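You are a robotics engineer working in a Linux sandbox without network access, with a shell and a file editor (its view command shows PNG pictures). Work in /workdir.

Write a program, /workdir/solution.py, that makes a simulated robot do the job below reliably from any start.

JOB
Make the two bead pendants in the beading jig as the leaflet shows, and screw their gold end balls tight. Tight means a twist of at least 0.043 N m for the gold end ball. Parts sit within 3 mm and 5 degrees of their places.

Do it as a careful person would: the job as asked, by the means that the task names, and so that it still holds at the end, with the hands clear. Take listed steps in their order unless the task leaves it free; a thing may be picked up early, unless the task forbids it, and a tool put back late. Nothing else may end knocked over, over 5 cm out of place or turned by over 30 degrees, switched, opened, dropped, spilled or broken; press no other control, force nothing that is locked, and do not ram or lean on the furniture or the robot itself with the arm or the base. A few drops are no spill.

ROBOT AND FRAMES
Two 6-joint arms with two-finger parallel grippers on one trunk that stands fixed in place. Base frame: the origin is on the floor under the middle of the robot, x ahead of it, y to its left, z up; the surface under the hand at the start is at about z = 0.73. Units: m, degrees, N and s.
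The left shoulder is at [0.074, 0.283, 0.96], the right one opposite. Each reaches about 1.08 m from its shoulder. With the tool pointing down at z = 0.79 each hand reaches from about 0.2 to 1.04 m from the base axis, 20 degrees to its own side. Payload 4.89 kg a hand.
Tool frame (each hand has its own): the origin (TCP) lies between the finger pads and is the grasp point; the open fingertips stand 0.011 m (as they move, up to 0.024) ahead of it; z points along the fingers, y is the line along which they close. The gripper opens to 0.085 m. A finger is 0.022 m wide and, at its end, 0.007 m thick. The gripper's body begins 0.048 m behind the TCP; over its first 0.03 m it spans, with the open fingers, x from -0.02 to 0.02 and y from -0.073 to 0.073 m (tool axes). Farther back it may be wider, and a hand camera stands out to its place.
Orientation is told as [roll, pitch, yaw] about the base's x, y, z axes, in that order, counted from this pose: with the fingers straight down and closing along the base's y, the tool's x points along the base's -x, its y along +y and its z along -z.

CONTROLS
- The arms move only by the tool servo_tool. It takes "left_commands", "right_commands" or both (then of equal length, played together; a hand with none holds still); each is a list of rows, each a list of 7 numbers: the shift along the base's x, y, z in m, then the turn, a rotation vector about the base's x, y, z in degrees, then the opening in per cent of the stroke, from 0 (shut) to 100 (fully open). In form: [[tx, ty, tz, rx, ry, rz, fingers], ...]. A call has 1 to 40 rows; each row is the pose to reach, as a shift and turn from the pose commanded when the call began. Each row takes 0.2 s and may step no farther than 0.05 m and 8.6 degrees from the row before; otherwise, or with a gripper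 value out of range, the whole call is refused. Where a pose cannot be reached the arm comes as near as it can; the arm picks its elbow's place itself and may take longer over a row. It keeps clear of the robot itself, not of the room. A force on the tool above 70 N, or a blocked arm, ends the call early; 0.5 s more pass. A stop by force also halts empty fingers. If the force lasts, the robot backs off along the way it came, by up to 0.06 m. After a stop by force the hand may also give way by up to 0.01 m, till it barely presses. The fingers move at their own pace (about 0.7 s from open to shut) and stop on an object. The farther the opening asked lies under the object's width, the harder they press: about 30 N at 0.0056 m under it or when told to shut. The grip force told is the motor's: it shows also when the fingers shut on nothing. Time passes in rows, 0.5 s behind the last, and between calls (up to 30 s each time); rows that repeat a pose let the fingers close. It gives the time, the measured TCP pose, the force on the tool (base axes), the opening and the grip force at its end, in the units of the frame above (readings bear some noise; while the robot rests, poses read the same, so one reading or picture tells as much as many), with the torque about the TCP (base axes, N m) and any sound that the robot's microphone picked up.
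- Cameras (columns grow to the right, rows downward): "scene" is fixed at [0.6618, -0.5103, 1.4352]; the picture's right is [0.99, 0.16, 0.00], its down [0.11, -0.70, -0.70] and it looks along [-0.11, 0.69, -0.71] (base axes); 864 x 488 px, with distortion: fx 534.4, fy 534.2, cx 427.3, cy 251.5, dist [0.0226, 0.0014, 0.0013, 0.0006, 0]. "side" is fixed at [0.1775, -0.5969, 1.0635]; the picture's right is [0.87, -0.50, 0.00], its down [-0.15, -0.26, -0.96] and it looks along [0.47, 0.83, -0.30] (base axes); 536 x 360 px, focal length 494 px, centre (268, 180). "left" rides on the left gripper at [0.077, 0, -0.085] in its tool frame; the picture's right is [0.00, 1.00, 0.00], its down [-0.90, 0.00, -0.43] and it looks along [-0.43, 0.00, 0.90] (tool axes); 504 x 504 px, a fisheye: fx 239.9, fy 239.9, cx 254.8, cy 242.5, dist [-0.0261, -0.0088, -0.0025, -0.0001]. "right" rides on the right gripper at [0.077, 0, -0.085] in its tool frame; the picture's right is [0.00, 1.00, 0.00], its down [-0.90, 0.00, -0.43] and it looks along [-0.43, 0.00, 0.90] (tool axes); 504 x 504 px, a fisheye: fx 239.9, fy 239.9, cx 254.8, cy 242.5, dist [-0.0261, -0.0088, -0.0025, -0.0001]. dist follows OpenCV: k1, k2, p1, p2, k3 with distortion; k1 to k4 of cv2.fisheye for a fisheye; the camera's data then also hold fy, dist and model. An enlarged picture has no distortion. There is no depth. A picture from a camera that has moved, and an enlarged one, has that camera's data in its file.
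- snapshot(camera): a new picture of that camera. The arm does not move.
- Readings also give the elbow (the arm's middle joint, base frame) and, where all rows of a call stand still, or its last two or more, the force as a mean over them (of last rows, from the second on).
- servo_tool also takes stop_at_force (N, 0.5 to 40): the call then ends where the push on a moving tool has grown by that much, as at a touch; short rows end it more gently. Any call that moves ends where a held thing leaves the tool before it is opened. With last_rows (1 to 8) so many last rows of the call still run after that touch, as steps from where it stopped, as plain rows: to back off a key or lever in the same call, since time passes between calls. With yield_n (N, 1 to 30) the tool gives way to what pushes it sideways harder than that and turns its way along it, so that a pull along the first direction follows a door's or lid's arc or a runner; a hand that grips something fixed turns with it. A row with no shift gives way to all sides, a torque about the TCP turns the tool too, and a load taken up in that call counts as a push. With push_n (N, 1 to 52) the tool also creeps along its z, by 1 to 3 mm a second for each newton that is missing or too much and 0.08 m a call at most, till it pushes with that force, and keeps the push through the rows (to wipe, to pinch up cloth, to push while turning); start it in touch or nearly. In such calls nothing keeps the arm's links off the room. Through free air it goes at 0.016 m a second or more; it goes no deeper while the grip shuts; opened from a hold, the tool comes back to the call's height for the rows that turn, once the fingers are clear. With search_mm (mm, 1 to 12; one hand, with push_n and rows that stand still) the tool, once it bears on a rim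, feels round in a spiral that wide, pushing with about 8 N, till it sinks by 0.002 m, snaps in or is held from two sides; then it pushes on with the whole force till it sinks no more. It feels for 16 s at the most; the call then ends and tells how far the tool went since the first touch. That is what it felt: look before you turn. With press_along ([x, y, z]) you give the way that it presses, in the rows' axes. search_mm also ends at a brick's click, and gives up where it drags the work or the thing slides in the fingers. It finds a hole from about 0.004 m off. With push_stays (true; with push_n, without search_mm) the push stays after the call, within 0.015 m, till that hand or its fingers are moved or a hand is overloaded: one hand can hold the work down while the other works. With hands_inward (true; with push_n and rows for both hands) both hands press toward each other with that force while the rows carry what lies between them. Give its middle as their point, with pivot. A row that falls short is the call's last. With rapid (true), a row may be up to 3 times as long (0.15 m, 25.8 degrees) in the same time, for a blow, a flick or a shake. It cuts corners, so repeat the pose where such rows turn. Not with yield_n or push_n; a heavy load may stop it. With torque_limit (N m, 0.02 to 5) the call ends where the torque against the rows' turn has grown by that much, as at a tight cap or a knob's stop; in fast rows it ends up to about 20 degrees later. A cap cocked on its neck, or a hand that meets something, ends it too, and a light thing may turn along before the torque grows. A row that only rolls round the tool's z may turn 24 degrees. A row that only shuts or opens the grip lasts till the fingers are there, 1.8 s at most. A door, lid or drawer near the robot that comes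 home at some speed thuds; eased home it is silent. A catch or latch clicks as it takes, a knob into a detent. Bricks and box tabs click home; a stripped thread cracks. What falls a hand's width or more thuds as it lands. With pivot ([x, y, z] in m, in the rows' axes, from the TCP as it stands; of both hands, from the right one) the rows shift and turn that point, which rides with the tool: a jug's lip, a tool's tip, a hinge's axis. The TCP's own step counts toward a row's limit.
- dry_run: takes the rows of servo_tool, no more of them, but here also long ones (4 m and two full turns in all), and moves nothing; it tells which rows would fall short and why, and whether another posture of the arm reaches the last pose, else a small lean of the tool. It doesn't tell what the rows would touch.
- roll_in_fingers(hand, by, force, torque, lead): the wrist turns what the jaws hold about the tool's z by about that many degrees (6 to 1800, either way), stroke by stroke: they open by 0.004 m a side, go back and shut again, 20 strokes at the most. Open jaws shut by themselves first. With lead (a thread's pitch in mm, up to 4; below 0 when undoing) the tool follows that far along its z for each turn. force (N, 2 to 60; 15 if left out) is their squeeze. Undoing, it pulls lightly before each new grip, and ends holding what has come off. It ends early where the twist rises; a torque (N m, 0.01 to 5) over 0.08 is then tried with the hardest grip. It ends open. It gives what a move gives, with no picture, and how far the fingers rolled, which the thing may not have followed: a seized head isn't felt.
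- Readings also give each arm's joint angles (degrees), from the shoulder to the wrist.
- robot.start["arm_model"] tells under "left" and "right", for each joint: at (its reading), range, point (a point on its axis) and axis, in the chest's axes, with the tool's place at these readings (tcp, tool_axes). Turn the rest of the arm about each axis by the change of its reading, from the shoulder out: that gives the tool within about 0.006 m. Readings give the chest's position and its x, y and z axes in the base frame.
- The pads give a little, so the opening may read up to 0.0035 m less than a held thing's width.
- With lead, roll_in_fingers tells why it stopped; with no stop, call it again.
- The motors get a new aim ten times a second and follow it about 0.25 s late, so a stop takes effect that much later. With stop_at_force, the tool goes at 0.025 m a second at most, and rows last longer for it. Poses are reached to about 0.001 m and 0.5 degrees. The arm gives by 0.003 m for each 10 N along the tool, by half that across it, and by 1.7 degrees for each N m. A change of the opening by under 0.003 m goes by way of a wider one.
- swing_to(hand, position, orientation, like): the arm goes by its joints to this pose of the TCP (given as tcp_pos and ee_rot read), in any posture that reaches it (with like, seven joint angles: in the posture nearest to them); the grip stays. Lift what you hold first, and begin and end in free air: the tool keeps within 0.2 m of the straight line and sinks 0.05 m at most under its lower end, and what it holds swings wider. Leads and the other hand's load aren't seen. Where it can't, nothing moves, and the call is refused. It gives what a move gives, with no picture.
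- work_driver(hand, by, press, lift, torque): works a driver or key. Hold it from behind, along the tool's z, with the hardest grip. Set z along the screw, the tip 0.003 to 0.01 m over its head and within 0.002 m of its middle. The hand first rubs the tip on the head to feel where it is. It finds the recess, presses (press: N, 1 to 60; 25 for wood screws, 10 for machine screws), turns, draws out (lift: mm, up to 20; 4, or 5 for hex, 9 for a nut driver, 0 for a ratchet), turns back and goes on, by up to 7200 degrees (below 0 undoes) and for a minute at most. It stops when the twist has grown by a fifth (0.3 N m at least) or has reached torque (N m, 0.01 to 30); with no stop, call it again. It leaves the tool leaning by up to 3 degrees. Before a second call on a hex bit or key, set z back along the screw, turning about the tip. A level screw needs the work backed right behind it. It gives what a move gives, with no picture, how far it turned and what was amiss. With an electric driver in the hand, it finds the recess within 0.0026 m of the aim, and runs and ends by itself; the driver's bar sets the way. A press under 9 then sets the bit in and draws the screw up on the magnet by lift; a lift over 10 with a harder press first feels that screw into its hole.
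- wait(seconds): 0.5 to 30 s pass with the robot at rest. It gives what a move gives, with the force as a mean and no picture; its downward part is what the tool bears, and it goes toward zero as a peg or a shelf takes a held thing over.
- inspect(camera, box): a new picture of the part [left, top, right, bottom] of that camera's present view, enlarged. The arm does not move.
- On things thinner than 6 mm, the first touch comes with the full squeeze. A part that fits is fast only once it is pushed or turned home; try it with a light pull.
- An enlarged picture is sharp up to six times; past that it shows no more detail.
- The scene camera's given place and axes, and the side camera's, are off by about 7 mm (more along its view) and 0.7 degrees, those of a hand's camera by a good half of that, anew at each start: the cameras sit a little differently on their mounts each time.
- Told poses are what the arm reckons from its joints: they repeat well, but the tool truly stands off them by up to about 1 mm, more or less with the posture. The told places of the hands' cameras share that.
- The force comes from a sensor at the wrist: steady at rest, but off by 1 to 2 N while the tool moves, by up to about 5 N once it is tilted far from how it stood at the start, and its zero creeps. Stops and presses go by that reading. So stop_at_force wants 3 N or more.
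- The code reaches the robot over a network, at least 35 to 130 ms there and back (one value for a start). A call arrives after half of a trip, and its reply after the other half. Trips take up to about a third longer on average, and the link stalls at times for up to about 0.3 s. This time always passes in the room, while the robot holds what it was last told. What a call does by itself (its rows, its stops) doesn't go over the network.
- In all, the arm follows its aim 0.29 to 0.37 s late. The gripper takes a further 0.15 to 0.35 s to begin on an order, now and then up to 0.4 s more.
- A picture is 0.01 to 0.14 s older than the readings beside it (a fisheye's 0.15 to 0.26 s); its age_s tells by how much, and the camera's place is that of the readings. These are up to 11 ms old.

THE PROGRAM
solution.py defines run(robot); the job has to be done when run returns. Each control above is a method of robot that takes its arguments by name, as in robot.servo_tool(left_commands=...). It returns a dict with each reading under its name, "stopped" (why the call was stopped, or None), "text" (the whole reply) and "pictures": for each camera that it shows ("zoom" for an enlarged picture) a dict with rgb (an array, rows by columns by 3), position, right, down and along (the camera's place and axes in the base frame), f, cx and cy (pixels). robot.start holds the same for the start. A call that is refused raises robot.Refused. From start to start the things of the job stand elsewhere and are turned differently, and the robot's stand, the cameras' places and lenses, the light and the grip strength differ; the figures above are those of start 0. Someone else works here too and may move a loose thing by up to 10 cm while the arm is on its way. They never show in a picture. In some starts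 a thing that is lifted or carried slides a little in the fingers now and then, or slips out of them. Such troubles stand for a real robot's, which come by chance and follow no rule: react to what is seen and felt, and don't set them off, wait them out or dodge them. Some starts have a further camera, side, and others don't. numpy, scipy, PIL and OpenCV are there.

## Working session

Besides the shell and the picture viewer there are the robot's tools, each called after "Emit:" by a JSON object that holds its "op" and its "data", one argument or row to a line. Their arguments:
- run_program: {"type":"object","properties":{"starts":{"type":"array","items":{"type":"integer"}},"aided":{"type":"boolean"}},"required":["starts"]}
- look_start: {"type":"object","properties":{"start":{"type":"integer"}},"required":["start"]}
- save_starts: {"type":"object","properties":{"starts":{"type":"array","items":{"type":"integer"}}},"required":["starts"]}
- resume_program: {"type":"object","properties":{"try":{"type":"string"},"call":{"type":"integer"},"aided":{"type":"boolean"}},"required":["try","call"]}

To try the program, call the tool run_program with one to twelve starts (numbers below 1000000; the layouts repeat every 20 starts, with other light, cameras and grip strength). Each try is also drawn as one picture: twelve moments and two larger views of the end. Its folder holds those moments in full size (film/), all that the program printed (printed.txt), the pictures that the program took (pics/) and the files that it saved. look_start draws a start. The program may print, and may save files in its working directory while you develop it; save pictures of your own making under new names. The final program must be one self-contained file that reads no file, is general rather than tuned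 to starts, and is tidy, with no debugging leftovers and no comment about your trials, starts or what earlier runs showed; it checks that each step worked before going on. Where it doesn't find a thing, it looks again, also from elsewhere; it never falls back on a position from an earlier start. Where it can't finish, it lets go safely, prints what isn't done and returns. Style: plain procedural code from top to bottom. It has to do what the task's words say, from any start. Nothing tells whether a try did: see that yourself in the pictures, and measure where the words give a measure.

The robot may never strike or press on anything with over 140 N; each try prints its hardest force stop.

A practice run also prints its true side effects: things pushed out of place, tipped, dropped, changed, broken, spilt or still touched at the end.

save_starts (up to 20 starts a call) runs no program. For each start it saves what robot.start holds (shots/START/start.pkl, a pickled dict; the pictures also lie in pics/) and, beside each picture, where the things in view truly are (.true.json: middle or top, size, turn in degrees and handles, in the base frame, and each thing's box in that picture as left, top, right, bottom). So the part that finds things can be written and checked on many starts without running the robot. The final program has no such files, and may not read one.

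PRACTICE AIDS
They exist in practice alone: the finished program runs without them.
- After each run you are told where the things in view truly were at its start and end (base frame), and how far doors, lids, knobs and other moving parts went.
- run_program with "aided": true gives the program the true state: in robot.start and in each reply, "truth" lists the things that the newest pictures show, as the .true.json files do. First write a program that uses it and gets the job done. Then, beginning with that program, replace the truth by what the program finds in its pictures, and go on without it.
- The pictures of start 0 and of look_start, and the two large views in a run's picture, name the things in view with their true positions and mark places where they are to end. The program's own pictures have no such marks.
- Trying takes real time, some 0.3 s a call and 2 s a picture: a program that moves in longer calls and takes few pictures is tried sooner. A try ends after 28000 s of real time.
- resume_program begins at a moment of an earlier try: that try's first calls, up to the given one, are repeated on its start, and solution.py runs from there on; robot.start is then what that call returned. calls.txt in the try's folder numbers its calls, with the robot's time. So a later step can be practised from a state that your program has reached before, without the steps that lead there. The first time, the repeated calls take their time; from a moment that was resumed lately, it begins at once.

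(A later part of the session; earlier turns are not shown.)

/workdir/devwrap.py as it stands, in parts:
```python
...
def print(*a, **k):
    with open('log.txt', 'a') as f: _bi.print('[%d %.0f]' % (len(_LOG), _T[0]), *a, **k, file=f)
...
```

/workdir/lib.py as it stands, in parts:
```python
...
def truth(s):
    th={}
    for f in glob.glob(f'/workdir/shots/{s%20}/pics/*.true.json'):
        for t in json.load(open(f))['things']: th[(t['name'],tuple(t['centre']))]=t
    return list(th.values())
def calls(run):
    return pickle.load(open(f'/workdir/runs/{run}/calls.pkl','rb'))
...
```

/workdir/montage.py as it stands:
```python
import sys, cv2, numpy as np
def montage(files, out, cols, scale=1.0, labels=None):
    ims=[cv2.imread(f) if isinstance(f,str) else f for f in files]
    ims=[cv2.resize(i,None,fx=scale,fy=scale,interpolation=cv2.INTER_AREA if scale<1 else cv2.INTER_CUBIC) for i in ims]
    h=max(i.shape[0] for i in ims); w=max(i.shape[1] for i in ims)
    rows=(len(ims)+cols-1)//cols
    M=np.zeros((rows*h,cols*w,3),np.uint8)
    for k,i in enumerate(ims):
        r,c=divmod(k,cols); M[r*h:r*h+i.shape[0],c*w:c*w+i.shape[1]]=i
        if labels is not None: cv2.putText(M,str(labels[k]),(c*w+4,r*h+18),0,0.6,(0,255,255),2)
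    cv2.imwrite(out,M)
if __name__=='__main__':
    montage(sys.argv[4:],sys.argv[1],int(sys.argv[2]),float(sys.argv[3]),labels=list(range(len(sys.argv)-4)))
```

```bash
cd /workdir && grep -n "hardest" runs/020_start54/log.txt | cut -c1-300 | awk -F'stops so far: ' '!s[substr($2,1,2)]++'; sed -n 48,55p runs/020_start54/log.txt | cut -c1-260; sed -n 174,181p runs/020_start54/log.txt | cut -c1-260; tail -22 runs/020_start54/log.txt | head -12 | cut -c1-200; python3 - <<'E'
import pickle,numpy as np
np.set_printoptions(precision=3,suppress=True,linewidth=200)
C=pickle.load(open('runs/020_start54/calls.pkl','rb'))
for i in list(range(1190,1232))+[1246]:
    r=C[i]['reply']
    if C[i]['name']=='servo_tool': print(i,r['left_tcp_pos'],r['left_ee_rot'],r['left_joint angles'],r['left_elbow'],(r['stopped'] or '')[:50])
E
```

```text
41:[203 195]    * left [0.7571, -0.0329, 0.9618] 0.0851 [1.3, -1.2, 0.4] stops so far: 1, the hardest at 70 N | stopped in row 4 (right hand): the force on the tool passed its limit at 70 N (the readings are from after the
42:[204 196]    * right [0.7507, -0.1428, 0.9334] 0.0255 [-0.4, 0.9, 0.4] stops so far: 2, the hardest at 70 N | stopped in row 4 (right hand): the force on the tool passed its limit at 70 N (the readings are from after the
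44:[206 198]    * right [0.739, -0.1303, 0.9015] 0.0851 [-1.8, 1.7, -1.1] stops so far: 3, the hardest at 80 N | stopped in row 7 (left hand): the force on the tool passed its limit at 80 N (the readings are from after the 
87:[269 277]    * left [0.7826, 0.0291, 0.9622] 0.0851 [0.3, -0.6, 0.0] stops so far: 4, the hardest at 83 N | stopped in row 4 (left hand): the force on the tool passed its limit at 83 N (the readings are from after the 
112:[305 318]    * left [0.7578, 0.0538, 0.9592] 0.0851 [1.8, -2.0, -2.5] stops so far: 5, the hardest at 95 N | stopped in row 3 (left hand): the force on the tool passed its limit at 95 N (the readings are from after the 
350:[659 731]    * left [0.791, -0.0272, 0.99] 0.0471 [-4.8, -5.4, 7.0] stops so far: 6, the hardest at 108 N | stopped in row 2 (left hand): the force on the tool passed its limit at 108 N (the readings are from after the
709:[1230 1421]    * left [0.7704, 0.4245, 0.8799] 0.0851 [0.9, -0.5, 0.7] the left forearm leant on something, up to 79 N | hardest press of base, trunk or arm so far: 74 N | stops so far: 7, the hardest at 108 N | stopped in row 8 (left hand): the arm was blocked (forearm on something outside); th
724:[1247 1445]    * left [0.7795, 0.437, 0.8811] 0.016 [0.5, -1.0, 0.3] the left forearm leant on something, up to 48 N | hardest press of base, trunk or arm so far: 74 N | stops so far: 8, the hardest at 108 N | stopped in row 2 (left hand): the arm was blocked (forearm on something outside); the 
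[215 209]    * right [0.7929, -0.1793, 0.8815] 0.0258 [-1.1, 0.4, -0.1] stops so far: 3, the hardest at 80 N
[215 209]   yaw 0.0 room 0.020088892809242094
[216 213]    * right [0.7929, -0.1792, 0.796] 0.0258 [-1.4, 0.7, 0.9] stops so far: 3, the hardest at 80 N
[217 213]   seen silver [ 0.7928 -0.1796  0.735 ] 0.86 0 0
[217 213]   low look [-0.2299 -0.0014  0.    ] 0.8589813709259033
[218 214]    * right [0.7933, -0.1794, 0.7818] 0.0258 [-0.9, 0.2, 0.9] stops so far: 3, the hardest at 80 N
[219 216]    * right [0.7933, -0.1793, 0.7704] 0.0258 [-1.1, 0.5, -0.1] stops so far: 3, the hardest at 80 N | stopped in row 5 (right hand): the force on the tool changed by as much as was asked; the commanded pose now l
[219 216] BLOCKED [ 0.7933 -0.1793  0.7704]
[377 418]    * right [0.7872, -0.1927, 0.8808] 0.0258 [-0.8, 0.2, 0.6] stops so far: 5, the hardest at 95 N
[377 418]   yaw 0.0 room 0.026111796227898727
[378 423]    * right [0.7873, -0.1926, 0.7956] 0.0258 [-1.0, 0.8, 0.5] stops so far: 5, the hardest at 95 N
[379 423]   seen silver [ 0.7872 -0.1929  0.735 ] 0.87 0 0
[379 423]   low look [ 0.2322 -0.2006  0.    ] 0.8651998043060303
[380 424]    * right [0.7876, -0.1924, 0.7811] 0.0258 [-1.0, 1.1, 0.6] stops so far: 5, the hardest at 95 N
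[381 425]    * right [0.7875, -0.1922, 0.7807] 0.0258 [-1.6, 1.0, 0.5] stops so far: 5, the hardest at 95 N | stopped in row 3 (right hand): the force on the tool changed by as much as was asked; the commanded pose now l
[381 425] BLOCKED [ 0.7875 -0.1922  0.7807]
[1245 1442]    * left [0.7785, 0.4263, 0.7755] 0.016 [1.1, -0.2, 0.1] hardest press of base, trunk or arm so far: 74 N | stops so far: 7, the hardest at 108 N
[1246 1444]    * left [0.7786, 0.4265, 0.8804] 0.016 [0.7, -0.8, 0.1] hardest press of base, trunk or arm so far: 74 N | stops so far: 7, the hardest at 108 N
[1247 1445]    * left [0.7795, 0.437, 0.8811] 0.016 [0.5, -1.0, 0.3] the left forearm leant on something, up to 48 N | hardest press of base, trunk or arm so far: 74 N | stops so far: 8, the hardest a
[1247 1445] Traceback (most recent call last):
  File "solution.py", line 1161, in run
    try: _run(_Wrap(robot))
         ~~~~^^^^^^^^^^^^^^
  File "solution.py", line 1106, in run
    play(robot, hand, [(p0 + at_height(d, 0) * step * k, aim[hand][1], 0 if k < 2 else w + 0.01) for k in range(1, 9)])
    ~~~~^^^^^^^^^^^^^^^^^^^^^^^^^^^^^^^^^^^^^^^^^^^^^^^^^^^^^^^^^^^^^^^^^^^^^^^^^^^^^^^^^^^^^^^^^^^^^^^^^^^^^^^^^^^^^^^
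  File "solution.py", line 101, in play
    stopped = note(robot.servo_tool(**{hand + "_commands": np.array(rows).tolist()}, **options))["stopped"]
1190 [0.71, 0.3311, 0.7648] [-0.2, 0.1, -44.8] [-4.0, 39.4, 0.0, 96.4, 135.5, 90.0, -48.8] [0.3301, 0.432, 1.2877] 
1191 [0.7102, 0.3312, 0.7554] [-0.2, 0.1, -44.8] [-4.0, 40.4, 0.0, 96.4, 136.6, 90.0, -48.8] [0.3349, 0.4318, 1.2839] 
1192 [0.7102, 0.3312, 0.7553] [-0.2, 0.1, -44.8] [-4.0, 40.4, 0.0, 96.4, 136.6, 90.0, -48.8] [0.3349, 0.4318, 1.2839] 
1193 [0.5735, 0.2971, 0.8812] [-0.4, -33.0, -171.9] [-2.5, 29.9, 0.0, 89.1, 86.1, 87.4, -175.3] [0.2721, 0.422, 1.3279] 
1194 [0.5644, 0.2973, 0.7673] [-0.4, -33.0, -171.8] [-2.6, 38.0, 0.0, 95.6, 100.7, 87.3, -175.3] [0.322, 0.4251, 1.2952] 
1195 [0.5648, 0.2974, 0.7578] [-0.4, -32.9, -171.8] [-2.6, 38.9, 0.0, 95.7, 101.8, 87.4, -175.3] [0.3269, 0.4249, 1.2909] 
1196 [0.5648, 0.2974, 0.7579] [-0.4, -32.9, -171.8] [-2.6, 38.9, 0.0, 95.7, 101.8, 87.4, -175.3] [0.3269, 0.4249, 1.2909] 
1197 [0.5647, 0.2972, 0.8812] [-0.4, -32.9, -171.8] [-2.6, 28.8, 0.0, 90.8, 86.8, 87.3, -175.3] [0.2651, 0.422, 1.3321] 
1198 [0.5578, 0.297, 0.9597] [-0.1, 0.1, 0.0] [-1.3, 6.4, 0.0, 111.1, 117.4, 89.9, -1.3] [0.1069, 0.414, 1.382] 
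1201 [0.5586, 0.2971, 0.8808] [-0.1, 0.2, -0.1] [-1.3, 12.9, 0.0, 116.9, 129.6, 89.9, -1.4] [0.155, 0.4151, 1.3739] 
1203 [0.5453, 0.3342, 0.881] [0.1, -0.1, -69.8] [-5.8, 10.3, 0.0, 120.3, 130.8, 89.9, -75.6] [0.136, 0.4211, 1.3779] 
1205 [0.5195, 0.297, 0.8812] [0.1, -0.1, 0.0] [-1.3, 8.2, 0.0, 122.9, 131.2, 90.1, -1.3] [0.1209, 0.4139, 1.381] 
1207 [0.5455, 0.2595, 0.881] [-0.1, -0.2, 70.1] [3.2, 12.6, 0.0, 117.4, 130.2, 90.2, 73.2] [0.152, 0.4079, 1.3752] 
1210 [0.5593, 0.2969, 0.881] [0.0, 0.3, -0.1] [-1.3, 13.1, 0.0, 116.6, 129.4, 90.0, -1.3] [0.1561, 0.4151, 1.3739] 
1211 [0.5591, 0.2965, 0.7958] [0.0, 0.3, 0.1] [-1.2, 22.6, 0.0, 120.7, 143.0, 90.0, -1.1] [0.223, 0.4161, 1.352] 
1213 [0.5594, 0.2964, 0.7812] [0.0, 0.3, 0.1] [-1.2, 24.5, 0.0, 121.0, 145.2, 90.0, -1.1] [0.2359, 0.417, 1.3469] 
1214 [0.5592, 0.2963, 0.7561] [0.0, 0.3, 0.1] [-1.2, 27.8, 0.0, 121.6, 149.1, 90.0, -1.1] [0.2582, 0.417, 1.336] 
1215 [0.5592, 0.2963, 0.7561] [0.0, 0.3, 0.1] [-1.2, 27.8, 0.0, 121.6, 149.1, 90.0, -1.1] [0.2582, 0.417, 1.336] 
1217 [0.5596, 0.2967, 0.7755] [0.0, 0.3, 0.1] [-1.2, 25.2, 0.0, 121.2, 146.1, 90.0, -1.2] [0.2411, 0.417, 1.345] 
1218 [0.7378, 0.0608, 0.8714] [0.0, 0.3, 0.1] [17.8, 43.9, 0.0, 68.9, 112.5, 89.9, 17.9] [0.3391, 0.3231, 1.266] 
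1220 [0.7377, 0.0611, 0.8651] [0.0, 0.3, 0.1] [17.8, 44.3, 0.0, 69.2, 113.2, 89.9, 17.9] [0.34, 0.3218, 1.2639] 
1221 [0.7374, 0.0609, 0.8526] [0.0, 0.3, 0.1] [17.8, 45.0, 0.0, 69.9, 114.7, 89.9, 17.9] [0.3439, 0.321, 1.2597] 
1222 [0.7378, 0.0609, 0.7912] [0.0, 0.3, 0.1] [17.8, 49.2, 0.0, 72.2, 121.1, 89.9, 17.9] [0.3639, 0.315, 1.2379] 
1223 [0.7379, 0.0607, 0.7886] [0.0, 0.3, 0.1] [17.8, 49.4, 0.0, 72.2, 121.3, 89.9, 17.9] [0.365, 0.3149, 1.2368] stopped in row 4 (left hand): the force on the too
1224 [0.7374, 0.0604, 0.7888] [-0.4, 0.0, 0.1] [17.8, 49.2, 0.0, 72.8, 122.1, 89.7, 17.9] [0.3641, 0.3149, 1.238] 
1225 [0.7373, 0.0608, 0.8812] [0.0, 0.1, 0.1] [17.8, 43.3, 0.0, 68.6, 111.8, 89.9, 17.9] [0.335, 0.324, 1.2689] 
1227 [0.7777, 0.4278, 0.8809] [-0.1, 0.1, 0.1] [-11.4, 36.9, 0.0, 79.8, 116.6, 90.0, -11.3] [0.3121, 0.464, 1.3] 
1229 [0.7704, 0.4245, 0.8799] [-0.3, 0.0, -40.0] [-11.3, 36.2, 0.0, 81.2, 117.1, 89.8, -51.3] [0.3069, 0.462, 1.3028] stopped in row 8 (left hand): the arm was blocked 
1231 [0.7359, 0.4099, 0.8799] [-0.3, -0.2, -12.1] [-10.7, 31.9, 0.0, 88.6, 120.6, 89.7, -22.8] [0.282, 0.4551, 1.3211] 
1246 [0.7795, 0.437, 0.8811] [-0.1, 0.3, -0.2] [-12.1, 37.3, 0.0, 79.1, 116.1, 90.0, -12.3] [0.313, 0.467, 1.298] stopped in row 2 (left hand): the arm was blocked 
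```

```bash
cd /workdir && grep -n "STEP\|DROP\|STAND\|tip \|NOT THERE\|Stopped\|FAILED\|BLOCKED\|EMPTY\|hardest" runs/020_start55/log.txt | cut -c1-290 | head -70; tail -22 runs/020_start55/log.txt | head -12 | cut -c1-250
```

```text
32:[93 117] STEP silver
40:[112 141] DROP silver 0.04 [([0.577, 0.007, 0.735], 0), ([0.463, -0.114, 0.735], 0)] known [(array([0.5776, 0.0067, 0.735 ]), 0), (array([ 0.4627, -0.1145,  0.735 ]), 0)]
49:[141 177] DROP silver 0.02 [([0.577, 0.007, 0.735], 0), ([0.442, -0.153, 0.735], 180)] known [(array([0.5776, 0.0067, 0.735 ]), 0), (array([ 0.4424, -0.1533,  0.735 ]), 0)]
58:[167 213] DROP silver 0.04 [([0.478, -0.049, 0.735], 0), ([0.442, -0.153, 0.735], 180)] known [(array([ 0.4424, -0.1533,  0.735 ]), 0), (array([ 0.4782, -0.0488,  0.735 ]), 0)]
62:[179 232] LOW LOOK FAILED False None
74:[210 277] STEP black
87:[238 302] DROP black 0.02 [([0.769, 0.006, 0.736], 0)] known [(array([0.7691, 0.0063, 0.7365]), 0), (array([0.9073, 0.1809, 0.7371]), 90), (array([0.9002, 0.0894, 0.7371]), 90), (array([ 0.793 , -0.2209,  0.7389]), 48)]
96:[268 343] DROP black 0.04 [([0.702, -0.037, 0.736], 0)] known [(array([0.9073, 0.1809, 0.7371]), 90), (array([0.9002, 0.0894, 0.7371]), 90), (array([ 0.793 , -0.2209,  0.7389]), 48), (array([ 0.7044, -0.0395,  0.7389]), 48)]
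103:[284 364] LOW LOOK FAILED True {'kind': 'black', 'centre': array([0.9019, 0.0888, 0.7371]), 'axis': array([-0.,  1.,  0.]), 'tilt': 90, 'yaw': -90, 'score': np.float64(0.4831564128398895)}
109:[304 377] STAND UP black [0.9551 0.0911 0.7371] 90 -90 0.43567270040512085 (0, -15, -90) (0, 55, 0) [ 0.4986 -0.0835  0.7424] room -0.0068 0.039712629461443126 TRUE blue b [0.786, -0.025, 0.739] tilt 0 yaw 80.0
111:[306 383]   tip True [ -8.5758  -0.5953 122.7599] [0.4, -12.9, -75.2] 0.0268
124:[348 427] DROP black 0.04 [([0.682, -0.12, 0.736], 0)] known [(array([0.9073, 0.1809, 0.7371]), 90), (array([ 0.793 , -0.2209,  0.7389]), 48), (array([0.9019, 0.0888, 0.7371]), 90), (array([0.9729, 0.2471, 0.7389]), 48), (array([ 0.6825, -0.1207,  0.7365]), 0)]
135:[374 466] STEP teal
143:[393 490] DROP teal 0.04 [([0.508, 0.363, 0.737], 0), ([0.618, 0.274, 0.737], 0)] known [(array([0.6177, 0.2741, 0.737 ]), 0), (array([0.5077, 0.3626, 0.737 ]), 0)]
152:[418 526] DROP teal 0.02 [([0.508, 0.363, 0.737], 0), ([0.595, 0.307, 0.737], 0)] known [(array([0.5077, 0.3626, 0.737 ]), 0), (array([0.5956, 0.307 , 0.737 ]), 0)]
164:[446 563] DROP teal 0.04 [([0.444, 0.437, 0.737], 0), ([0.595, 0.307, 0.737], 0)] known [(array([0.5956, 0.307 , 0.737 ]), 0), (array([0.4437, 0.4371, 0.737 ]), 0)]
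187:[471 597] DROP teal 0.02 [([0.444, 0.437, 0.737], 0), ([0.566, 0.348, 0.737], 0)] known [(array([0.4437, 0.4371, 0.737 ]), 0), (array([0.5665, 0.3479, 0.737 ]), 0)]
214:[497 638] STEP orange
234:[517 662] DROP orange 0.02 [([0.599, 0.296, 0.739], 134)] known [(array([0.5987, 0.2962, 0.7393]), 90)]
241:[525 674] STAND UP orange [0.5991 0.2962 0.7402] 48 105 0.6635705629984537 (0, 0, np.int64(-75)) (0, -35, np.int64(-180)) [0.5586 0.2965 0.7454] room 0.09000000000000001 0.06676441013900981 TRUE orange [0.599, 0.296, 0.739] tilt 134 yaw 174.0
245:[528 687]   tip False [ 0.2355 -0.1976 -0.3   ] [0.0, 0.1, -75.1] 0.0308
250:[532 700]   tip False [ 0.3176 -0.388   0.031 ] [-0.6, -32.8, -172.3] 0.0179
281:[563 750] STEP cream
300:[582 775] DROP cream 0.04 [([0.581, 0.191, 0.739], 180)] known [(array([0.5806, 0.1911, 0.739 ]), 0)]
323:[611 814] DROP cream 0.02 [([0.629, 0.181, 0.74], 90)] known [(array([0.6287, 0.1816, 0.7405]), 90)]
330:[619 826] STAND UP cream [0.6294 0.1812 0.7405] 90 0 0.6648239890734354 (0, -15, 0) (0, 55, 0) [0.5386 0.2765 0.7443] room -0.006277925530953683 0.04426059476273429 TRUE cream  [0.629, 0.181, 0.74] tilt 90 yaw -87.0
334:[622 836]   tip True [-0.0096 -0.0539  5.6441] [-0.1, -15.0, 0.3] 0.0328
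346:[635 852] STAND UP cream [0.6292 0.1811 0.7405] 90 0 0.6760630210240682 (0, -15, 0) (0, 55, 0) [0.5386 0.2765 0.7443] room -0.004649322336961216 0.043414490351462394 TRUE cream  [0.629, 0.181, 0.74] tilt 90 yaw -87.0
350:[638 862]   tip False [ 0.2764 -0.2961 -0.1559] [0.0, -14.8, 0.2] 0.0328
355:[642 875]   tip False [ 0.4738  0.212  -0.0765] [-0.3, 55.1, 0.1] 0.02
386:[673 920] STEP red
405:[697 949] DROP red 0.02 [([0.393, 0.168, 0.739], 180)] known [(array([0.3938, 0.1681, 0.7395]), 0)]
427:[728 990] DROP red 0.04 [([0.243, 0.565, 0.011], 49)] known []
440:[886 1105] Stopped no upright red bead was found
441:[886 1105] STEP teal
[903 1153]    * left [0.4439, 0.437, 0.7757] 0.0152 [0.3, 0.6, -0.8] stops so far: 1
[904 1155]    * left [0.4445, 0.4372, 0.8808] 0.0152 [0.2, 0.4, -0.9] stops so far: 1
[905 1156]    * left [0.3994, 0.4885, 0.8812] 0.0152 [0.9, 0.5, -0.1] the left forearm leant on something, up to 43 N | stops so far: 2 | stopped in row 4 (left hand): the arm was blocked; the commanded pose is now the measured one
[905 1156] Traceback (most recent call last):
  File "solution.py", line 1161, in run
    try: _run(_Wrap(robot))
         ~~~~^^^^^^^^^^^^^^
  File "solution.py", line 1106, in run
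    play(robot, hand, [(p0 + at_height(d, 0) * step * k, aim[hand][1], 0 if k < 2 else w + 0.01) for k in range(1, 9)])
    ~~~~^^^^^^^^^^^^^^^^^^^^^^^^^^^^^^^^^^^^^^^^^^^^^^^^^^^^^^^^^^^^^^^^^^^^^^^^^^^^^^^^^^^^^^^^^^^^^^^^^^^^^^^^^^^^^^^
  File "solution.py", line 101, in play
    stopped = note(robot.servo_tool(**{hand + "_commands": np.array(rows).tolist()}, **options))["stopped"]
```

View /workdir/runs/020_start54/film.png

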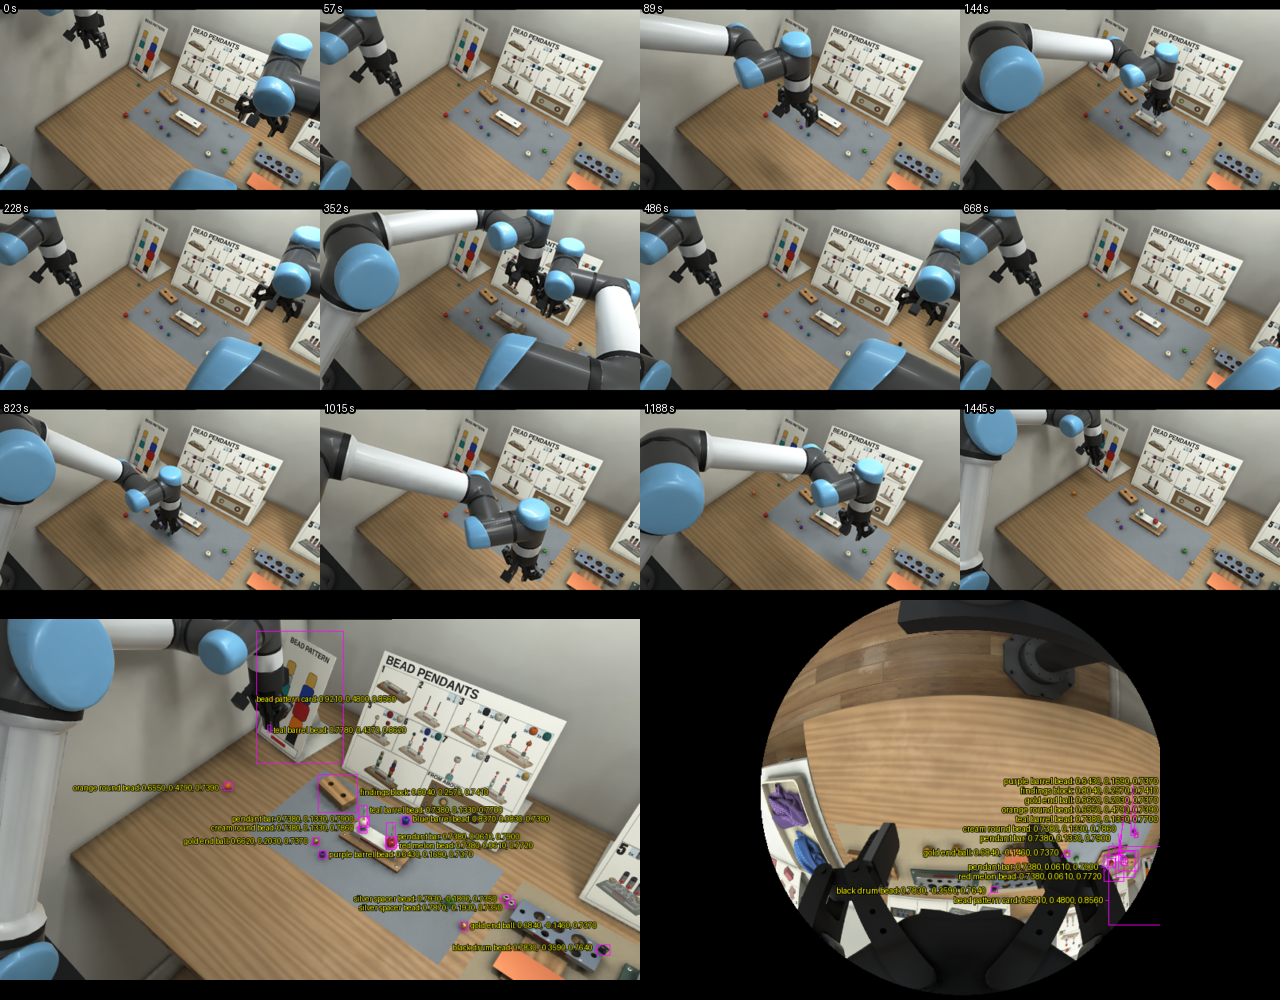

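```bash
cd /workdir; grep -l "leant" runs/*/log.txt; sed -n 346,351p runs/020_start54/log.txt | cut -c1-250; python3 - <<'E'
from lib import *
S=pickle.load(open('shots/14/start.pkl','rb'))
M=S['arm_model']['left']; print(M if not isinstance(M,dict) else {k:v for k,v in M.items()})
for s in range(20):
    T=truth(s); pu=[t for t in T if t['name'].startswith('purple')]; cs=[t for t in T if t['name']=='copper sheet']
    J=np.array(pu[0]['centre'][:2])+[0.095,-0.072] if pu else np.array(cs[0]['centre'][:2])+[0.07,0.379]
    B=np.array([t['centre'][:2] for t in T if t['name'].endswith(('bead','ball',' bar')) and not t['name'].startswith(('gre','pur'))])-J
    print(s,J.round(2),'maxy',B[B[:,1].argmax()].round(3),'miny',B[B[:,1].argmin()].round(3),'maxx',B[B[:,0].argmax()].round(3),'minx',B[B[:,0].argmin()].round(3))
print({t['name']:(t['centre'],t['size'],t['yaw']) for s in (14,2,10,15) for t in truth(s) if not t['name'].endswith(('bead','ball',' bar'))})
E
```

```text
runs/017_start38/log.txt
runs/017_start39/log.txt
runs/020_start54/log.txt
runs/020_start55/log.txt
[647 721]    * right [0.897, -0.078, 0.9177] 0.0851 [-0.9, -0.2, -0.1] stops so far: 5, the hardest at 95 N
[648 725]    * left [0.7957, -0.0243, 0.9645] 0.0844 [-50.3, 7.2, -13.0] stops so far: 5, the hardest at 95 N
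[651 725]   seen gold [ 0.9372 -0.0458  0.737 ] 0.67 0 0
[658 730]    * right [0.8701, -0.1002, 0.9231] 0.0851 [51.7, -7.8, 4.8] stops so far: 5, the hardest at 95 N
[659 731]    * left [0.791, -0.0272, 0.99] 0.0471 [-4.8, -5.4, 7.0] stops so far: 6, the hardest at 108 N | stopped in row 2 (left hand): the force on the tool passed its limit at 108 N (the readings are from after the
[660 731] NOT THERE black [0.9088 0.1723] None
{'at': [-14.24, 1.21, 0.0, 101.08, 102.26, 89.97, -14.27], 'range': [[-170.0, 170.0], [-95.0, 112.0], [0.0, 0.0], [2.0, 164.0], [-66.0, 273.0], [-170.0, 170.0], [-175.0, 175.0]], 'point': [[0.06, 0.42, 0.0], [0.0939, 0.2862, 0.0], [0.0939, 0.2862, 0.0], [0.0704, 0.4154, 0.4249], [0.4416, 0.5096, 0.3415], [0.4729, 0.3865, 0.3415], [0.5698, 0.4111, 0.2414]], 'axis': [[0.0, 0.0, -1.0], [-0.246, 0.9693, 0.0], [0.0, 0.0, 0.0], [-0.246, 0.9693, 0.0], [0.246, -0.9693, 0.0], [0.9693, 0.246, -0.0006], [0.0005, 0.0006, 1.0]], 'slides': [False, False, False, False, False, False, False], 'tcp': [0.5697, 0.411, 0.0994], 'tool_axes': [[-1.0, 0.0005, 0.0005], [0.0005, 1.0, -0.0006], [-0.0005, -0.0006, -1.0]]}
0 [0.64 0.1 ] maxy [0.022 0.221] miny [-0.162 -0.283] maxx [ 0.103 -0.106] minx [-0.185 -0.201]Traceback (most recent call last):
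  File "<stdin>", line 6, in <module>
IndexError: list index out of range
```

```bash
cd /workdir && grep -h "leant" runs/017*/log.txt | cut -c1-200; python3 - <<'E'
from lib import *
C=calls('020_start54')
for i in (644,645,646,647,657,658):
    r=C[i]['reply']; k=C[i]['kw']; rows=k.get('left_commands') or k.get('right_commands')
    print(i,C[i]['name'],list(k),rows and (len(rows),np.round(rows[-1],3)),r.get('left_tcp_pos'),r.get('right_tcp_pos'),r.get('right_ee_rot'),r.get('stopped'),[x for x in r['text'].split('\n') if not x.startswith(('left','right','chest','time'))])
for s in range(20):
    T=truth(s); J=None
    for t in T:
        if t['name'].startswith('purple'): J=np.array(t['centre'][:2])+[0.095,-0.072]
        if t['name'].startswith('green'): J=np.array(t['centre'][:2])+[0.025,0.195]
        if t['name']=='copper sheet': J=np.array(t['centre'][:2])+[0.07,0.379]
    if J is None: print(s,'?'); continue
    B=np.array([t['centre'][:2] for t in T if t['name'].endswith(('bead','ball',' bar')) and not t['name'].startswith(('gre','pur'))])-J
    print(s,J.round(2),'maxy',B[B[:,1].argmax()].round(3),'miny',B[B[:,1].argmin()].round(3),'maxx',B[B[:,0].argmax()].round(3),'minx',B[B[:,0].argmin()].round(3))
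print({t['name']:(t['centre'],t['size'],t['yaw']) for s in (14,2,10,15) for t in truth(s) if not t['name'].endswith(('bead','ball',' bar'))})
E
```

```text
[156 121]    * left [0.537, 0.4542, 0.8814] 0.0217 [0.0, 0.4, -0.5] the left forearm leant on something, up to 50 N | stops so far: 1 | stopped in row 5 (left hand): the arm was blocked (forearm on so
[61 60]    * left [0.8563, 0.4346, 0.8813] 0.0163 [0.3, -0.1, 0.1] the left forearm leant on something, up to 57 N | stops so far: 1 | stopped in row 5 (left hand): the arm was blocked (forearm on som
[62 62]    * left [0.7652, 0.1756, 0.8809] 0.0292 [-0.2, -0.1, -0.4] the left forearm leant on something, up to 21 N | stops so far: 1
[170 210]    * left [0.5556, 0.442, 0.8799] 0.0216 [0.1, 0.4, -0.5] the left forearm leant on something, up to 100 N | hardest press of base, trunk or arm so far: 93 N | stops so far: 2 | stopped in r
[171 212]    * left [0.5499, 0.4403, 0.8808] 0.0368 [0.2, 0.2, -0.1] the left forearm leant on something, up to 28 N | heard: thud | hardest press of base, trunk or arm so far: 93 N | stops so far: 3 
644 servo_tool ['right_commands', 'stop_at_force'] (17, array([ 0.   ,  0.   , -0.085,  0.   ,  0.   ,  0.   , 30.751])) [0.4317, 0.4049, 1.0008] [0.8972, -0.0784, 0.7986] [-0.3, 0.0, 0.3] stopped in row 17 (right hand): the force on the tool changed by as much as was asked; the commanded pose now lies on the row's line, as far along as the tool got ['stops so far: 5, the hardest at 95 N', "stopped in row 17 (right hand): the force on the tool changed by as much as was asked; the commanded pose now lies on the row's line, as far along as the tool got"]
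645 inspect ['camera', 'box'] None None None None None ['4.65 times; it has an f, cx and cy of its own']
646 servo_tool ['right_commands'] (23, array([ -0.497,  -0.372,   0.201,   0.   ,   0.   ,   0.   , 100.   ])) [0.4319, 0.4048, 1.0008] [0.897, -0.078, 0.9177] [-0.1, -0.5, 0.0] None ['stops so far: 5, the hardest at 95 N']
647 servo_tool ['left_commands'] (17, array([  0.376,  -0.43 ,  -0.041,  -0.218,  -2.011,  -4.694, 100.   ])) [0.7957, -0.0243, 0.9645] [0.8813, -0.0952, 0.911] [1.9, 5.4, 0.8] None ['stops so far: 5, the hardest at 95 N']
657 servo_tool ['right_commands'] (20, array([ -0.497,  -0.372,   0.082,   0.1  ,   0.5  ,   0.   , 100.   ])) [0.7942, -0.0271, 0.9805] [0.8701, -0.1002, 0.9231] [2.0, 7.5, -0.3] None ['stops so far: 5, the hardest at 95 N']
658 servo_tool ['left_commands'] (9, array([ 0.113,  0.197, -0.084,  0.731,  3.174,  4.715, 30.751])) [0.791, -0.0272, 0.99] [0.857, -0.1031, 0.9251] [1.2, 9.3, -2.0] stopped in row 2 (left hand): the force on the tool passed its limit at 108 N (the readings are from after the stop) (hand on the other arm); the commanded pose is now the measured one ['stops so far: 6, the hardest at 108 N', 'stopped in row 2 (left hand): the force on the tool passed its limit at 108 N (the readings are from after the stop) (hand on the other arm); the commanded pose is now the measured one']
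0 [0.64 0.1 ] maxy [0.022 0.221] miny [-0.162 -0.283] maxx [ 0.103 -0.106] minx [-0.185 -0.201]
1 [0.64 0.1 ] maxy [0.046 0.243] miny [-0.071 -0.275] maxx [0.046 0.243] minx [-0.235  0.138]
2 [0.74 0.1 ] maxy [-0.018  0.284] miny [-0.249 -0.181] maxx [0.083 0.043] minx [-0.249 -0.181]
3 [0.64 0.1 ] maxy [0.099 0.233] miny [-0.091 -0.201] maxx [0.099 0.233] minx [-0.199 -0.163]
4 [0.64 0.1 ] maxy [-0.005  0.294] miny [-0.053 -0.269] maxx [ 0.089 -0.088] minx [-0.189  0.112]
5 [0.64 0.2 ] maxy [0.049 0.221] miny [ 0.119 -0.234] maxx [ 0.119 -0.234] minx [-0.176  0.105]
6 [0.64 0.1 ] maxy [-0.02   0.316] miny [-0.096 -0.244] maxx [ 0.044 -0.147] minx [-0.254 -0.151]
7 [0.64 0.1 ] maxy [-0.029  0.226] miny [ 0.104 -0.271] maxx [ 0.104 -0.271] minx [-0.211 -0.075]
8 [0.64 0.1 ] maxy [0.03  0.221] miny [ 0.04  -0.271] maxx [0.123 0.219] minx [-0.205  0.034]
9 [0.64 0.1 ] maxy [-0.034  0.276] miny [ 0.046 -0.268] maxx [0.09  0.124] minx [-0.26   0.015]
10 [0.64 0.1 ] maxy [0.077 0.19 ] miny [ 0.038 -0.117] maxx [0.081 0.142] minx [-0.168  0.096]
11 [0.64 0.1 ] maxy [-0.016  0.236] miny [ 0.005 -0.249] maxx [ 0.1   -0.019] minx [-0.164  0.004]
12 [0.64 0.1 ] maxy [-0.165  0.207] miny [-0.081 -0.273] maxx [ 0.101 -0.001] minx [-0.194 -0.024]
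13 [0.64 0.1 ] maxy [-0.105  0.269] miny [-0.222 -0.225] maxx [0.011 0.148] minx [-0.264  0.103]
14 [0.74 0.1 ] maxy [0.04  0.331] miny [ 0.095 -0.289] maxx [ 0.105 -0.126] minx [-0.145  0.237]
15 [0.74 0.1 ] maxy [0.015 0.269] miny [-0.19  -0.144] maxx [0.084 0.188] minx [-0.285  0.033]
16 [0.64 0.1 ] maxy [-0.026  0.18 ] miny [ 0.145 -0.285] maxx [ 0.145 -0.285] minx [-0.195 -0.07 ]
17 [0.64 0.2 ] maxy [0.034 0.18 ] miny [-0.051 -0.254] maxx [0.094 0.103] minx [-0.15  -0.204]
18 [0.74 0.1 ] maxy [-0.017  0.342] miny [-0.137 -0.251] maxx [ 0.077 -0.196] minx [-0.222  0.093]
19 [0.74 0.1 ] maxy [-0.117  0.234] miny [ 0.079 -0.239] maxx [ 0.099 -0.134] minx [-0.228 -0.19 ]
{'copper sheet': ([0.668, -0.283, 0.747], [0.118, 0.058, 0.001], -90.0), 'plate rest': ([0.718, -0.283, 0.738], [0.08, 0.17, 0.016], -90.0), 'findings block': ([0.78, 0.278, 0.741], [0.096, 0.044, 0.023], -82.0), 'bead pattern card': ([0.792, 0.43, 0.856], [0.17, 0.164, 0.253], -96.0)}
```

```bash
cd /workdir && python3 - <<'E'
from lib import *
C=calls('020_start54')
print(C[646]['reply']['text']); print({k:v for k,v in C[646]['reply'].items() if k not in('text','truth') and not k.startswith('left')}); print(np.round(C[646]['kw']['right_commands'],3)[:7])
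import collections,re
n=collections.Counter()
for d in sorted(glob.glob('runs/01[2-9]*')+glob.glob('runs/02*')):
    if not os.path.exists(d+'/calls.pkl'): continue
    for i,c in enumerate(calls(d[5:])):
        for x in c['reply'].get('text','').split('\n'):
            if c['name']=='servo_tool' and x.startswith(('left','right')) and not re.match(r'(left|right)_',x): n[(d[5:],re.sub(r'[\d.]+','#',x)[:150])]+=1
for k,v in n.items(): print(v,k)
E
grep -n "DROP\|yaw \|leant" runs/017_start38/log.txt | cut -c1-170 | head -40
```

```text
time_s: 721.0
left_tcp_pos: [0.4319, 0.4048, 1.0008]
left_ee_rot: [0.4, 2.0, 4.7]
left_contact_force: [0.5, -1.0, 0.5]
left_torque: [0.12, 0.08, -0.02]
left_finger_gap: 0.0851
left_grasp_force: 0.1
left_joint angles: [-18.2, -15.9, 0.0, 124.1, 106.4, 90.8, -13.5]
left_elbow: [-0.048, 0.377, 1.369]
right_tcp_pos: [0.897, -0.078, 0.9177]
right_ee_rot: [-0.1, -0.5, 0.0]
right_contact_force: [-0.9, -0.2, -0.1]
right_torque: [0.02, -0.1, -0.03]
right_finger_gap: 0.0851
right_grasp_force: 0.1
right_joint angles: [13.8, 74.4, 0.0, 3.1, 78.0, 90.3, 13.8]
right_elbow: [0.456, -0.3161, 1.0748]
right hand out of reach, approached as far as the arm can: row 4 (row 4: joint 3 at its end (1 is at the shoulder); short by 0.01 m and 0.0 degrees)
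right joints allow a turn about the tool's z of: [160.0, -180.0]
chest position: [0.0002, 0.0001, 0.96]
chest axes: [[1.0, -0.0001, -0.0003], [0.0001, 1.0, 0.0001], [0.0003, -0.0001, 1.0]]
stops so far: 5, the hardest at 95 N
{'stopped': None, 'time_s': 721.0, 'right_tcp_pos': [0.897, -0.078, 0.9177], 'right_ee_rot': [-0.1, -0.5, 0.0], 'right_contact_force': [-0.9, -0.2, -0.1], 'right_torque': [0.02, -0.1, -0.03], 'right_finger_gap': 0.0851, 'right_grasp_force': 0.1, 'right_joint angles': [13.8, 74.4, 0.0, 3.1, 78.0, 90.3, 13.8], 'right_elbow': [0.456, -0.3161, 1.0748], 'right hand out of reach, approached as far as the arm can': 'row 4 (row 4: joint 3 at its end (1 is at the shoulder); short by 0.01 m and 0.0 degrees)', "right joints allow a turn about the tool's z of": [160.0, -180.0], 'chest position': [0.0002, 0.0001, 0.96], 'chest axes': [[1.0, -0.0001, -0.0003], [0.0001, 1.0, 0.0001], [0.0003, -0.0001, 1.0]], 'stops so far': '5, the hardest at 95 N'}
[[  0.      0.      0.032   0.      0.      0.    100.   ]
 [  0.      0.      0.065   0.      0.      0.    100.   ]
 [  0.      0.      0.097   0.      0.      0.    100.   ]
 [  0.      0.      0.129   0.      0.      0.    100.   ]
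 [  0.      0.      0.161   0.      0.      0.    100.   ]
 [ -0.031  -0.023   0.164   0.      0.      0.    100.   ]
 [ -0.062  -0.046   0.166   0.      0.      0.    100.   ]]
2 ('012_start20', "right joints allow a turn about the tool's z of: [#, -#]")
85 ('012_start20', "left joints allow a turn about the tool's z of: [#, -#]")
2 ('012_start21', "right joints allow a turn about the tool's z of: [#, -#]")
127 ('012_start21', "left joints allow a turn about the tool's z of: [#, -#]")
11 ('012_start23', "right joints allow a turn about the tool's z of: [#, -#]")
96 ('012_start23', "left joints allow a turn about the tool's z of: [#, -#]")
2 ('012_start24', "right joints allow a turn about the tool's z of: [#, -#]")
91 ('012_start24', "left joints allow a turn about the tool's z of: [#, -#]")
2 ('012_start25', "right joints allow a turn about the tool's z of: [#, -#]")
255 ('012_start25', "left joints allow a turn about the tool's z of: [#, -#]")
2 ('013_start20', "right joints allow a turn about the tool's z of: [#, -#]")
111 ('013_start20', "left joints allow a turn about the tool's z of: [#, -#]")
6 ('013_start20', 'left hand out of reach, approached as far as the arm can: row # (row #: joint # at its end (# is at the shoulder); short by # m and # degrees)')
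26 ('013_start20', "left joints allow a turn about the tool's z of: [#, #]")
13 ('013_start21', "right joints allow a turn about the tool's z of: [#, -#]")
101 ('013_start21', "left joints allow a turn about the tool's z of: [#, -#]")
6 ('013_start21', 'left hand out of reach, approached as far as the arm can: row # (row #: joint # at its end (# is at the shoulder); short by # m and # degrees)')
26 ('013_start21', "left joints allow a turn about the tool's z of: [#, #]")
2 ('013_start23', "right joints allow a turn about the tool's z of: [#, -#]")
92 ('013_start23', "left joints allow a turn about the tool's z of: [#, -#]")
6 ('013_start23', 'left hand out of reach, approached as far as the arm can: row # (row #: joint # at its end (# is at the shoulder); short by # m and # degrees)')
26 ('013_start23', "left joints allow a turn about the tool's z of: [#, #]")
2 ('013_start24', "right joints allow a turn about the tool's z of: [#, -#]")
92 ('013_start24', "left joints allow a turn about the tool's z of: [#, -#]")
6 ('013_start24', 'left hand out of reach, approached as far as the arm can: row # (row #: joint # at its end (# is at the shoulder); short by # m and # degrees)')
26 ('013_start24', "left joints allow a turn about the tool's z of: [#, #]")
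23 ('014_start20', "right joints allow a turn about the tool's z of: [#, -#]")
84 ('014_start20', "left joints allow a turn about the tool's z of: [#, -#]")
11 ('014_start21', "right joints allow a turn about the tool's z of: [#, -#]")
206 ('014_start21', "left joints allow a turn about the tool's z of: [#, -#]")
4 ('014_start21', 'left hand out of reach, approached as far as the arm can: row # (row #: joint # at its end (# is at the shoulder); short by # m and # degrees)')
32 ('014_start21', "left joints allow a turn about the tool's z of: [#, #]")
2 ('014_start22', "right joints allow a turn about the tool's z of: [#, -#]")
131 ('014_start22', "left joints allow a turn about the tool's z of: [#, -#]")
14 ('014_start23', "right joints allow a turn about the tool's z of: [#, -#]")
123 ('014_start23', "left joints allow a turn about the tool's z of: [#, -#]")
2 ('014_start24', "right joints allow a turn about the tool's z of: [#, -#]")
202 ('014_start24', "left joints allow a turn about the tool's z of: [#, -#]")
3 ('014_start24', 'left hand out of reach, approached as far as the arm can: row # (row #: joint # at its end (# is at the shoulder); short by # m and # degrees)')
32 ('014_start24', "left joints allow a turn about the tool's z of: [#, #]")
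2 ('014_start25', "right joints allow a turn about the tool's z of: [#, -#]")
256 ('014_start25', "left joints allow a turn about the tool's z of: [#, -#]")
1 ('014_start25', 'left hand out of reach, approached as far as the arm can: row # (row #: joint # at its end (# is at the shoulder); short by # m and # degrees)')
16 ('014_start25', "left joints allow a turn about the tool's z of: [#, #]")
8 ('016_start26', "right joints allow a turn about the tool's z of: [#, -#]")
221 ('016_start26', "left joints allow a turn about the tool's z of: [#, -#]")
3 ('016_start26', 'left hand out of reach, approached as far as the arm can: row # (row #: joint # at its end (# is at the shoulder); short by # m and # degrees)')
34 ('016_start26', "left joints allow a turn about the tool's z of: [#, #]")
23 ('016_start27', "right joints allow a turn about the tool's z of: [#, -#]")
228 ('016_start27', "left joints allow a turn about the tool's z of: [#, -#]")
4 ('016_start27', 'left hand out of reach, approached as far as the arm can: row # (row #: joint # at its end (# is at the shoulder); short by # m and # degrees)')
34 ('016_start27', "left joints allow a turn about the tool's z of: [#, #]")
8 ('016_start28', "right joints allow a turn about the tool's z of: [#, -#]")
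214 ('016_start28', "left joints allow a turn about the tool's z of: [#, -#]")
3 ('016_start28', 'left hand out of reach, approached as far as the arm can: row # (row #: joint # at its end (# is at the shoulder); short by # m and # degrees)')
36 ('016_start28', "left joints allow a turn about the tool's z of: [#, #]")
8 ('016_start29', "right joints allow a turn about the tool's z of: [#, -#]")
234 ('016_start29', "left joints allow a turn about the tool's z of: [#, -#]")
5 ('016_start29', 'left hand out of reach, approached as far as the arm can: row # (row #: joint # at its end (# is at the shoulder); short by # m and # degrees)')
40 ('016_start29', "left joints allow a turn about the tool's z of: [#, #]")
8 ('016_start30', "right joints allow a turn about the tool's z of: [#, -#]")
223 ('016_start30', "left joints allow a turn about the tool's z of: [#, -#]")
4 ('016_start30', 'left hand out of reach, approached as far as the arm can: row # (row #: joint # at its end (# is at the shoulder); short by # m and # degrees)')
38 ('016_start30', "left joints allow a turn about the tool's z of: [#, #]")
8 ('016_start31', "right joints allow a turn about the tool's z of: [#, -#]")
220 ('016_start31', "left joints allow a turn about the tool's z of: [#, -#]")
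4 ('016_start31', 'left hand out of reach, approached as far as the arm can: row # (row #: joint # at its end (# is at the shoulder); short by # m and # degrees)')
34 ('016_start31', "left joints allow a turn about the tool's z of: [#, #]")
11 ('016_start32', "right joints allow a turn about the tool's z of: [#, -#]")
228 ('016_start32', "left joints allow a turn about the tool's z of: [#, -#]")
3 ('016_start32', 'left hand out of reach, approached as far as the arm can: row # (row #: joint # at its end (# is at the shoulder); short by # m and # degrees)')
34 ('016_start32', "left joints allow a turn about the tool's z of: [#, #]")
8 ('016_start33', "right joints allow a turn about the tool's z of: [#, -#]")
220 ('016_start33', "left joints allow a turn about the tool's z of: [#, -#]")
3 ('016_start33', 'left hand out of reach, approached as far as the arm can: row # (row #: joint # at its end (# is at the shoulder); short by # m and # degrees)')
34 ('016_start33', "left joints allow a turn about the tool's z of: [#, #]")
55 ('016_start34', "right joints allow a turn about the tool's z of: [#, -#]")
185 ('016_start34', "left joints allow a turn about the tool's z of: [#, -#]")
4 ('016_start34', 'left hand out of reach, approached as far as the arm can: row # (row #: joint # at its end (# is at the shoulder); short by # m and # degrees)')
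34 ('016_start34', "left joints allow a turn about the tool's z of: [#, #]")
8 ('016_start35', "right joints allow a turn about the tool's z of: [#, -#]")
225 ('016_start35', "left joints allow a turn about the tool's z of: [#, -#]")
4 ('016_start35', 'left hand out of reach, approached as far as the arm can: row # (row #: joint # at its end (# is at the shoulder); short by # m and # degrees)')
34 ('016_start35', "left joints allow a turn about the tool's z of: [#, #]")
33 ('016_start36', "right joints allow a turn about the tool's z of: [#, -#]")
204 ('016_start36', "left joints allow a turn about the tool's z of: [#, -#]")
4 ('016_start36', 'left hand out of reach, approached as far as the arm can: row # (row #: joint # at its end (# is at the shoulder); short by # m and # degrees)')
42 ('016_start36', "left joints allow a turn about the tool's z of: [#, #]")
8 ('016_start37', "right joints allow a turn about the tool's z of: [#, -#]")
250 ('016_start37', "left joints allow a turn about the tool's z of: [#, -#]")
3 ('016_start37', 'left hand out of reach, approached as far as the arm can: row # (row #: joint # at its end (# is at the shoulder); short by # m and # degrees)')
23 ('016_start37', "left joints allow a turn about the tool's z of: [#, #]")
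1 ('017_start38', "right joints allow a turn about the tool's z of: [#, -#]")
41 ('017_start38', "left joints allow a turn about the tool's z of: [#, -#]")
1 ('017_start39', "right joints allow a turn about the tool's z of: [#, -#]")
117 ('017_start39', "left joints allow a turn about the tool's z of: [#, -#]")
1 ('017_start40', "right joints allow a turn about the tool's z of: [#, -#]")
130 ('017_start40', "left joints allow a turn about the tool's z of: [#, -#]")
3 ('017_start40', 'left hand out of reach, approached as far as the arm can: row # (row #: joint # at its end (# is at the shoulder); short by # m and # degrees)')
1 ('017_start41', "right joints allow a turn about the tool's z of: [#, -#]")
140 ('017_start41', "left joints allow a turn about the tool's z of: [#, -#]")
2 ('017_start41', 'left hand out of reach, approached as far as the arm can: row # (row #: joint # at its end (# is at the shoulder); short by # m and # degrees)')
1 ('017_start41', "left hand out of reach, approached as far as the arm can: row # (row #: the arm would meet the robot's body; short by # m and # degrees)")
8 ('019_start46', "right joints allow a turn about the tool's z of: [#, -#]")
232 ('019_start46', "left joints allow a turn about the tool's z of: [#, -#]")
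4 ('019_start46', 'left hand out of reach, approached as far as the arm can: row # (row #: joint # at its end (# is at the shoulder); short by # m and # degrees)')
43 ('019_start46', "left joints allow a turn about the tool's z of: [#, #]")
8 ('019_start52', "right joints allow a turn about the tool's z of: [#, -#]")
213 ('019_start52', "left joints allow a turn about the tool's z of: [#, -#]")
4 ('019_start52', 'left hand out of reach, approached as far as the arm can: row # (row #: joint # at its end (# is at the shoulder); short by # m and # degrees)')
41 ('019_start52', "left joints allow a turn about the tool's z of: [#, #]")
197 ('020_start54', "right joints allow a turn about the tool's z of: [#, -#]")
278 ('020_start54', "left joints allow a turn about the tool's z of: [#, -#]")
11 ('020_start54', 'right hand out of reach, approached as far as the arm can: row # (row #: the arm would meet the other arm; short by # m and # degrees)')
3 ('020_start54', 'left hand out of reach, approached as far as the arm can: row # (row #: the arm would meet the other arm; short by # m and # degrees)')
6 ('020_start54', 'right hand out of reach, approached as far as the arm can: row # (row #: joint # at its end (# is at the shoulder); short by # m and # degrees)')
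1 ('020_start54', 'left hand out of reach, approached as far as the arm can: row # (row #: joint # at its end (# is at the shoulder); short by # m and # degrees)')
8 ('020_start55', "right joints allow a turn about the tool's z of: [#, -#]")
411 ('020_start55', "left joints allow a turn about the tool's z of: [#, -#]")
5 ('020_start55', 'left hand out of reach, approached as far as the arm can: row # (row #: joint # at its end (# is at the shoulder); short by # m and # degrees)')
15:[121 72]   yaw 0.0 room 0.03480183739703939
17:[126 81]   yaw 0.0 room 0.032570868811537645
19:[132 90]   in hand teal 0.65 [-0.2627 -0.2001 -0.001 ] seat [-0.0229  0.     19.2   ] gap 0.0152 TRUE teal b [-1.4 -0.1 19.2] tilt 0 yaw 157.0
21:[139 101] DROP teal 0.02 [([-0.019, 0.06, 0.737], 0)] dir [ 0.3 -1. ]
22:[147 108]   yaw 0.0 room 0.04000000000000001
24:[153 116]   in hand red 0.63 [ 0.2626 -0.1998  0.0012] seat [ 0.1418 -0.     16.5009] gap 0.022 TRUE red me [-1.   0.6 16. ] tilt 0 yaw 155.0
25:[156 121]    * left [0.537, 0.4542, 0.8814] 0.0217 [0.0, 0.4, -0.5] the left forearm leant on something, up to 50 N | stops so far: 1 | stopped in row 5 (left hand): t
```

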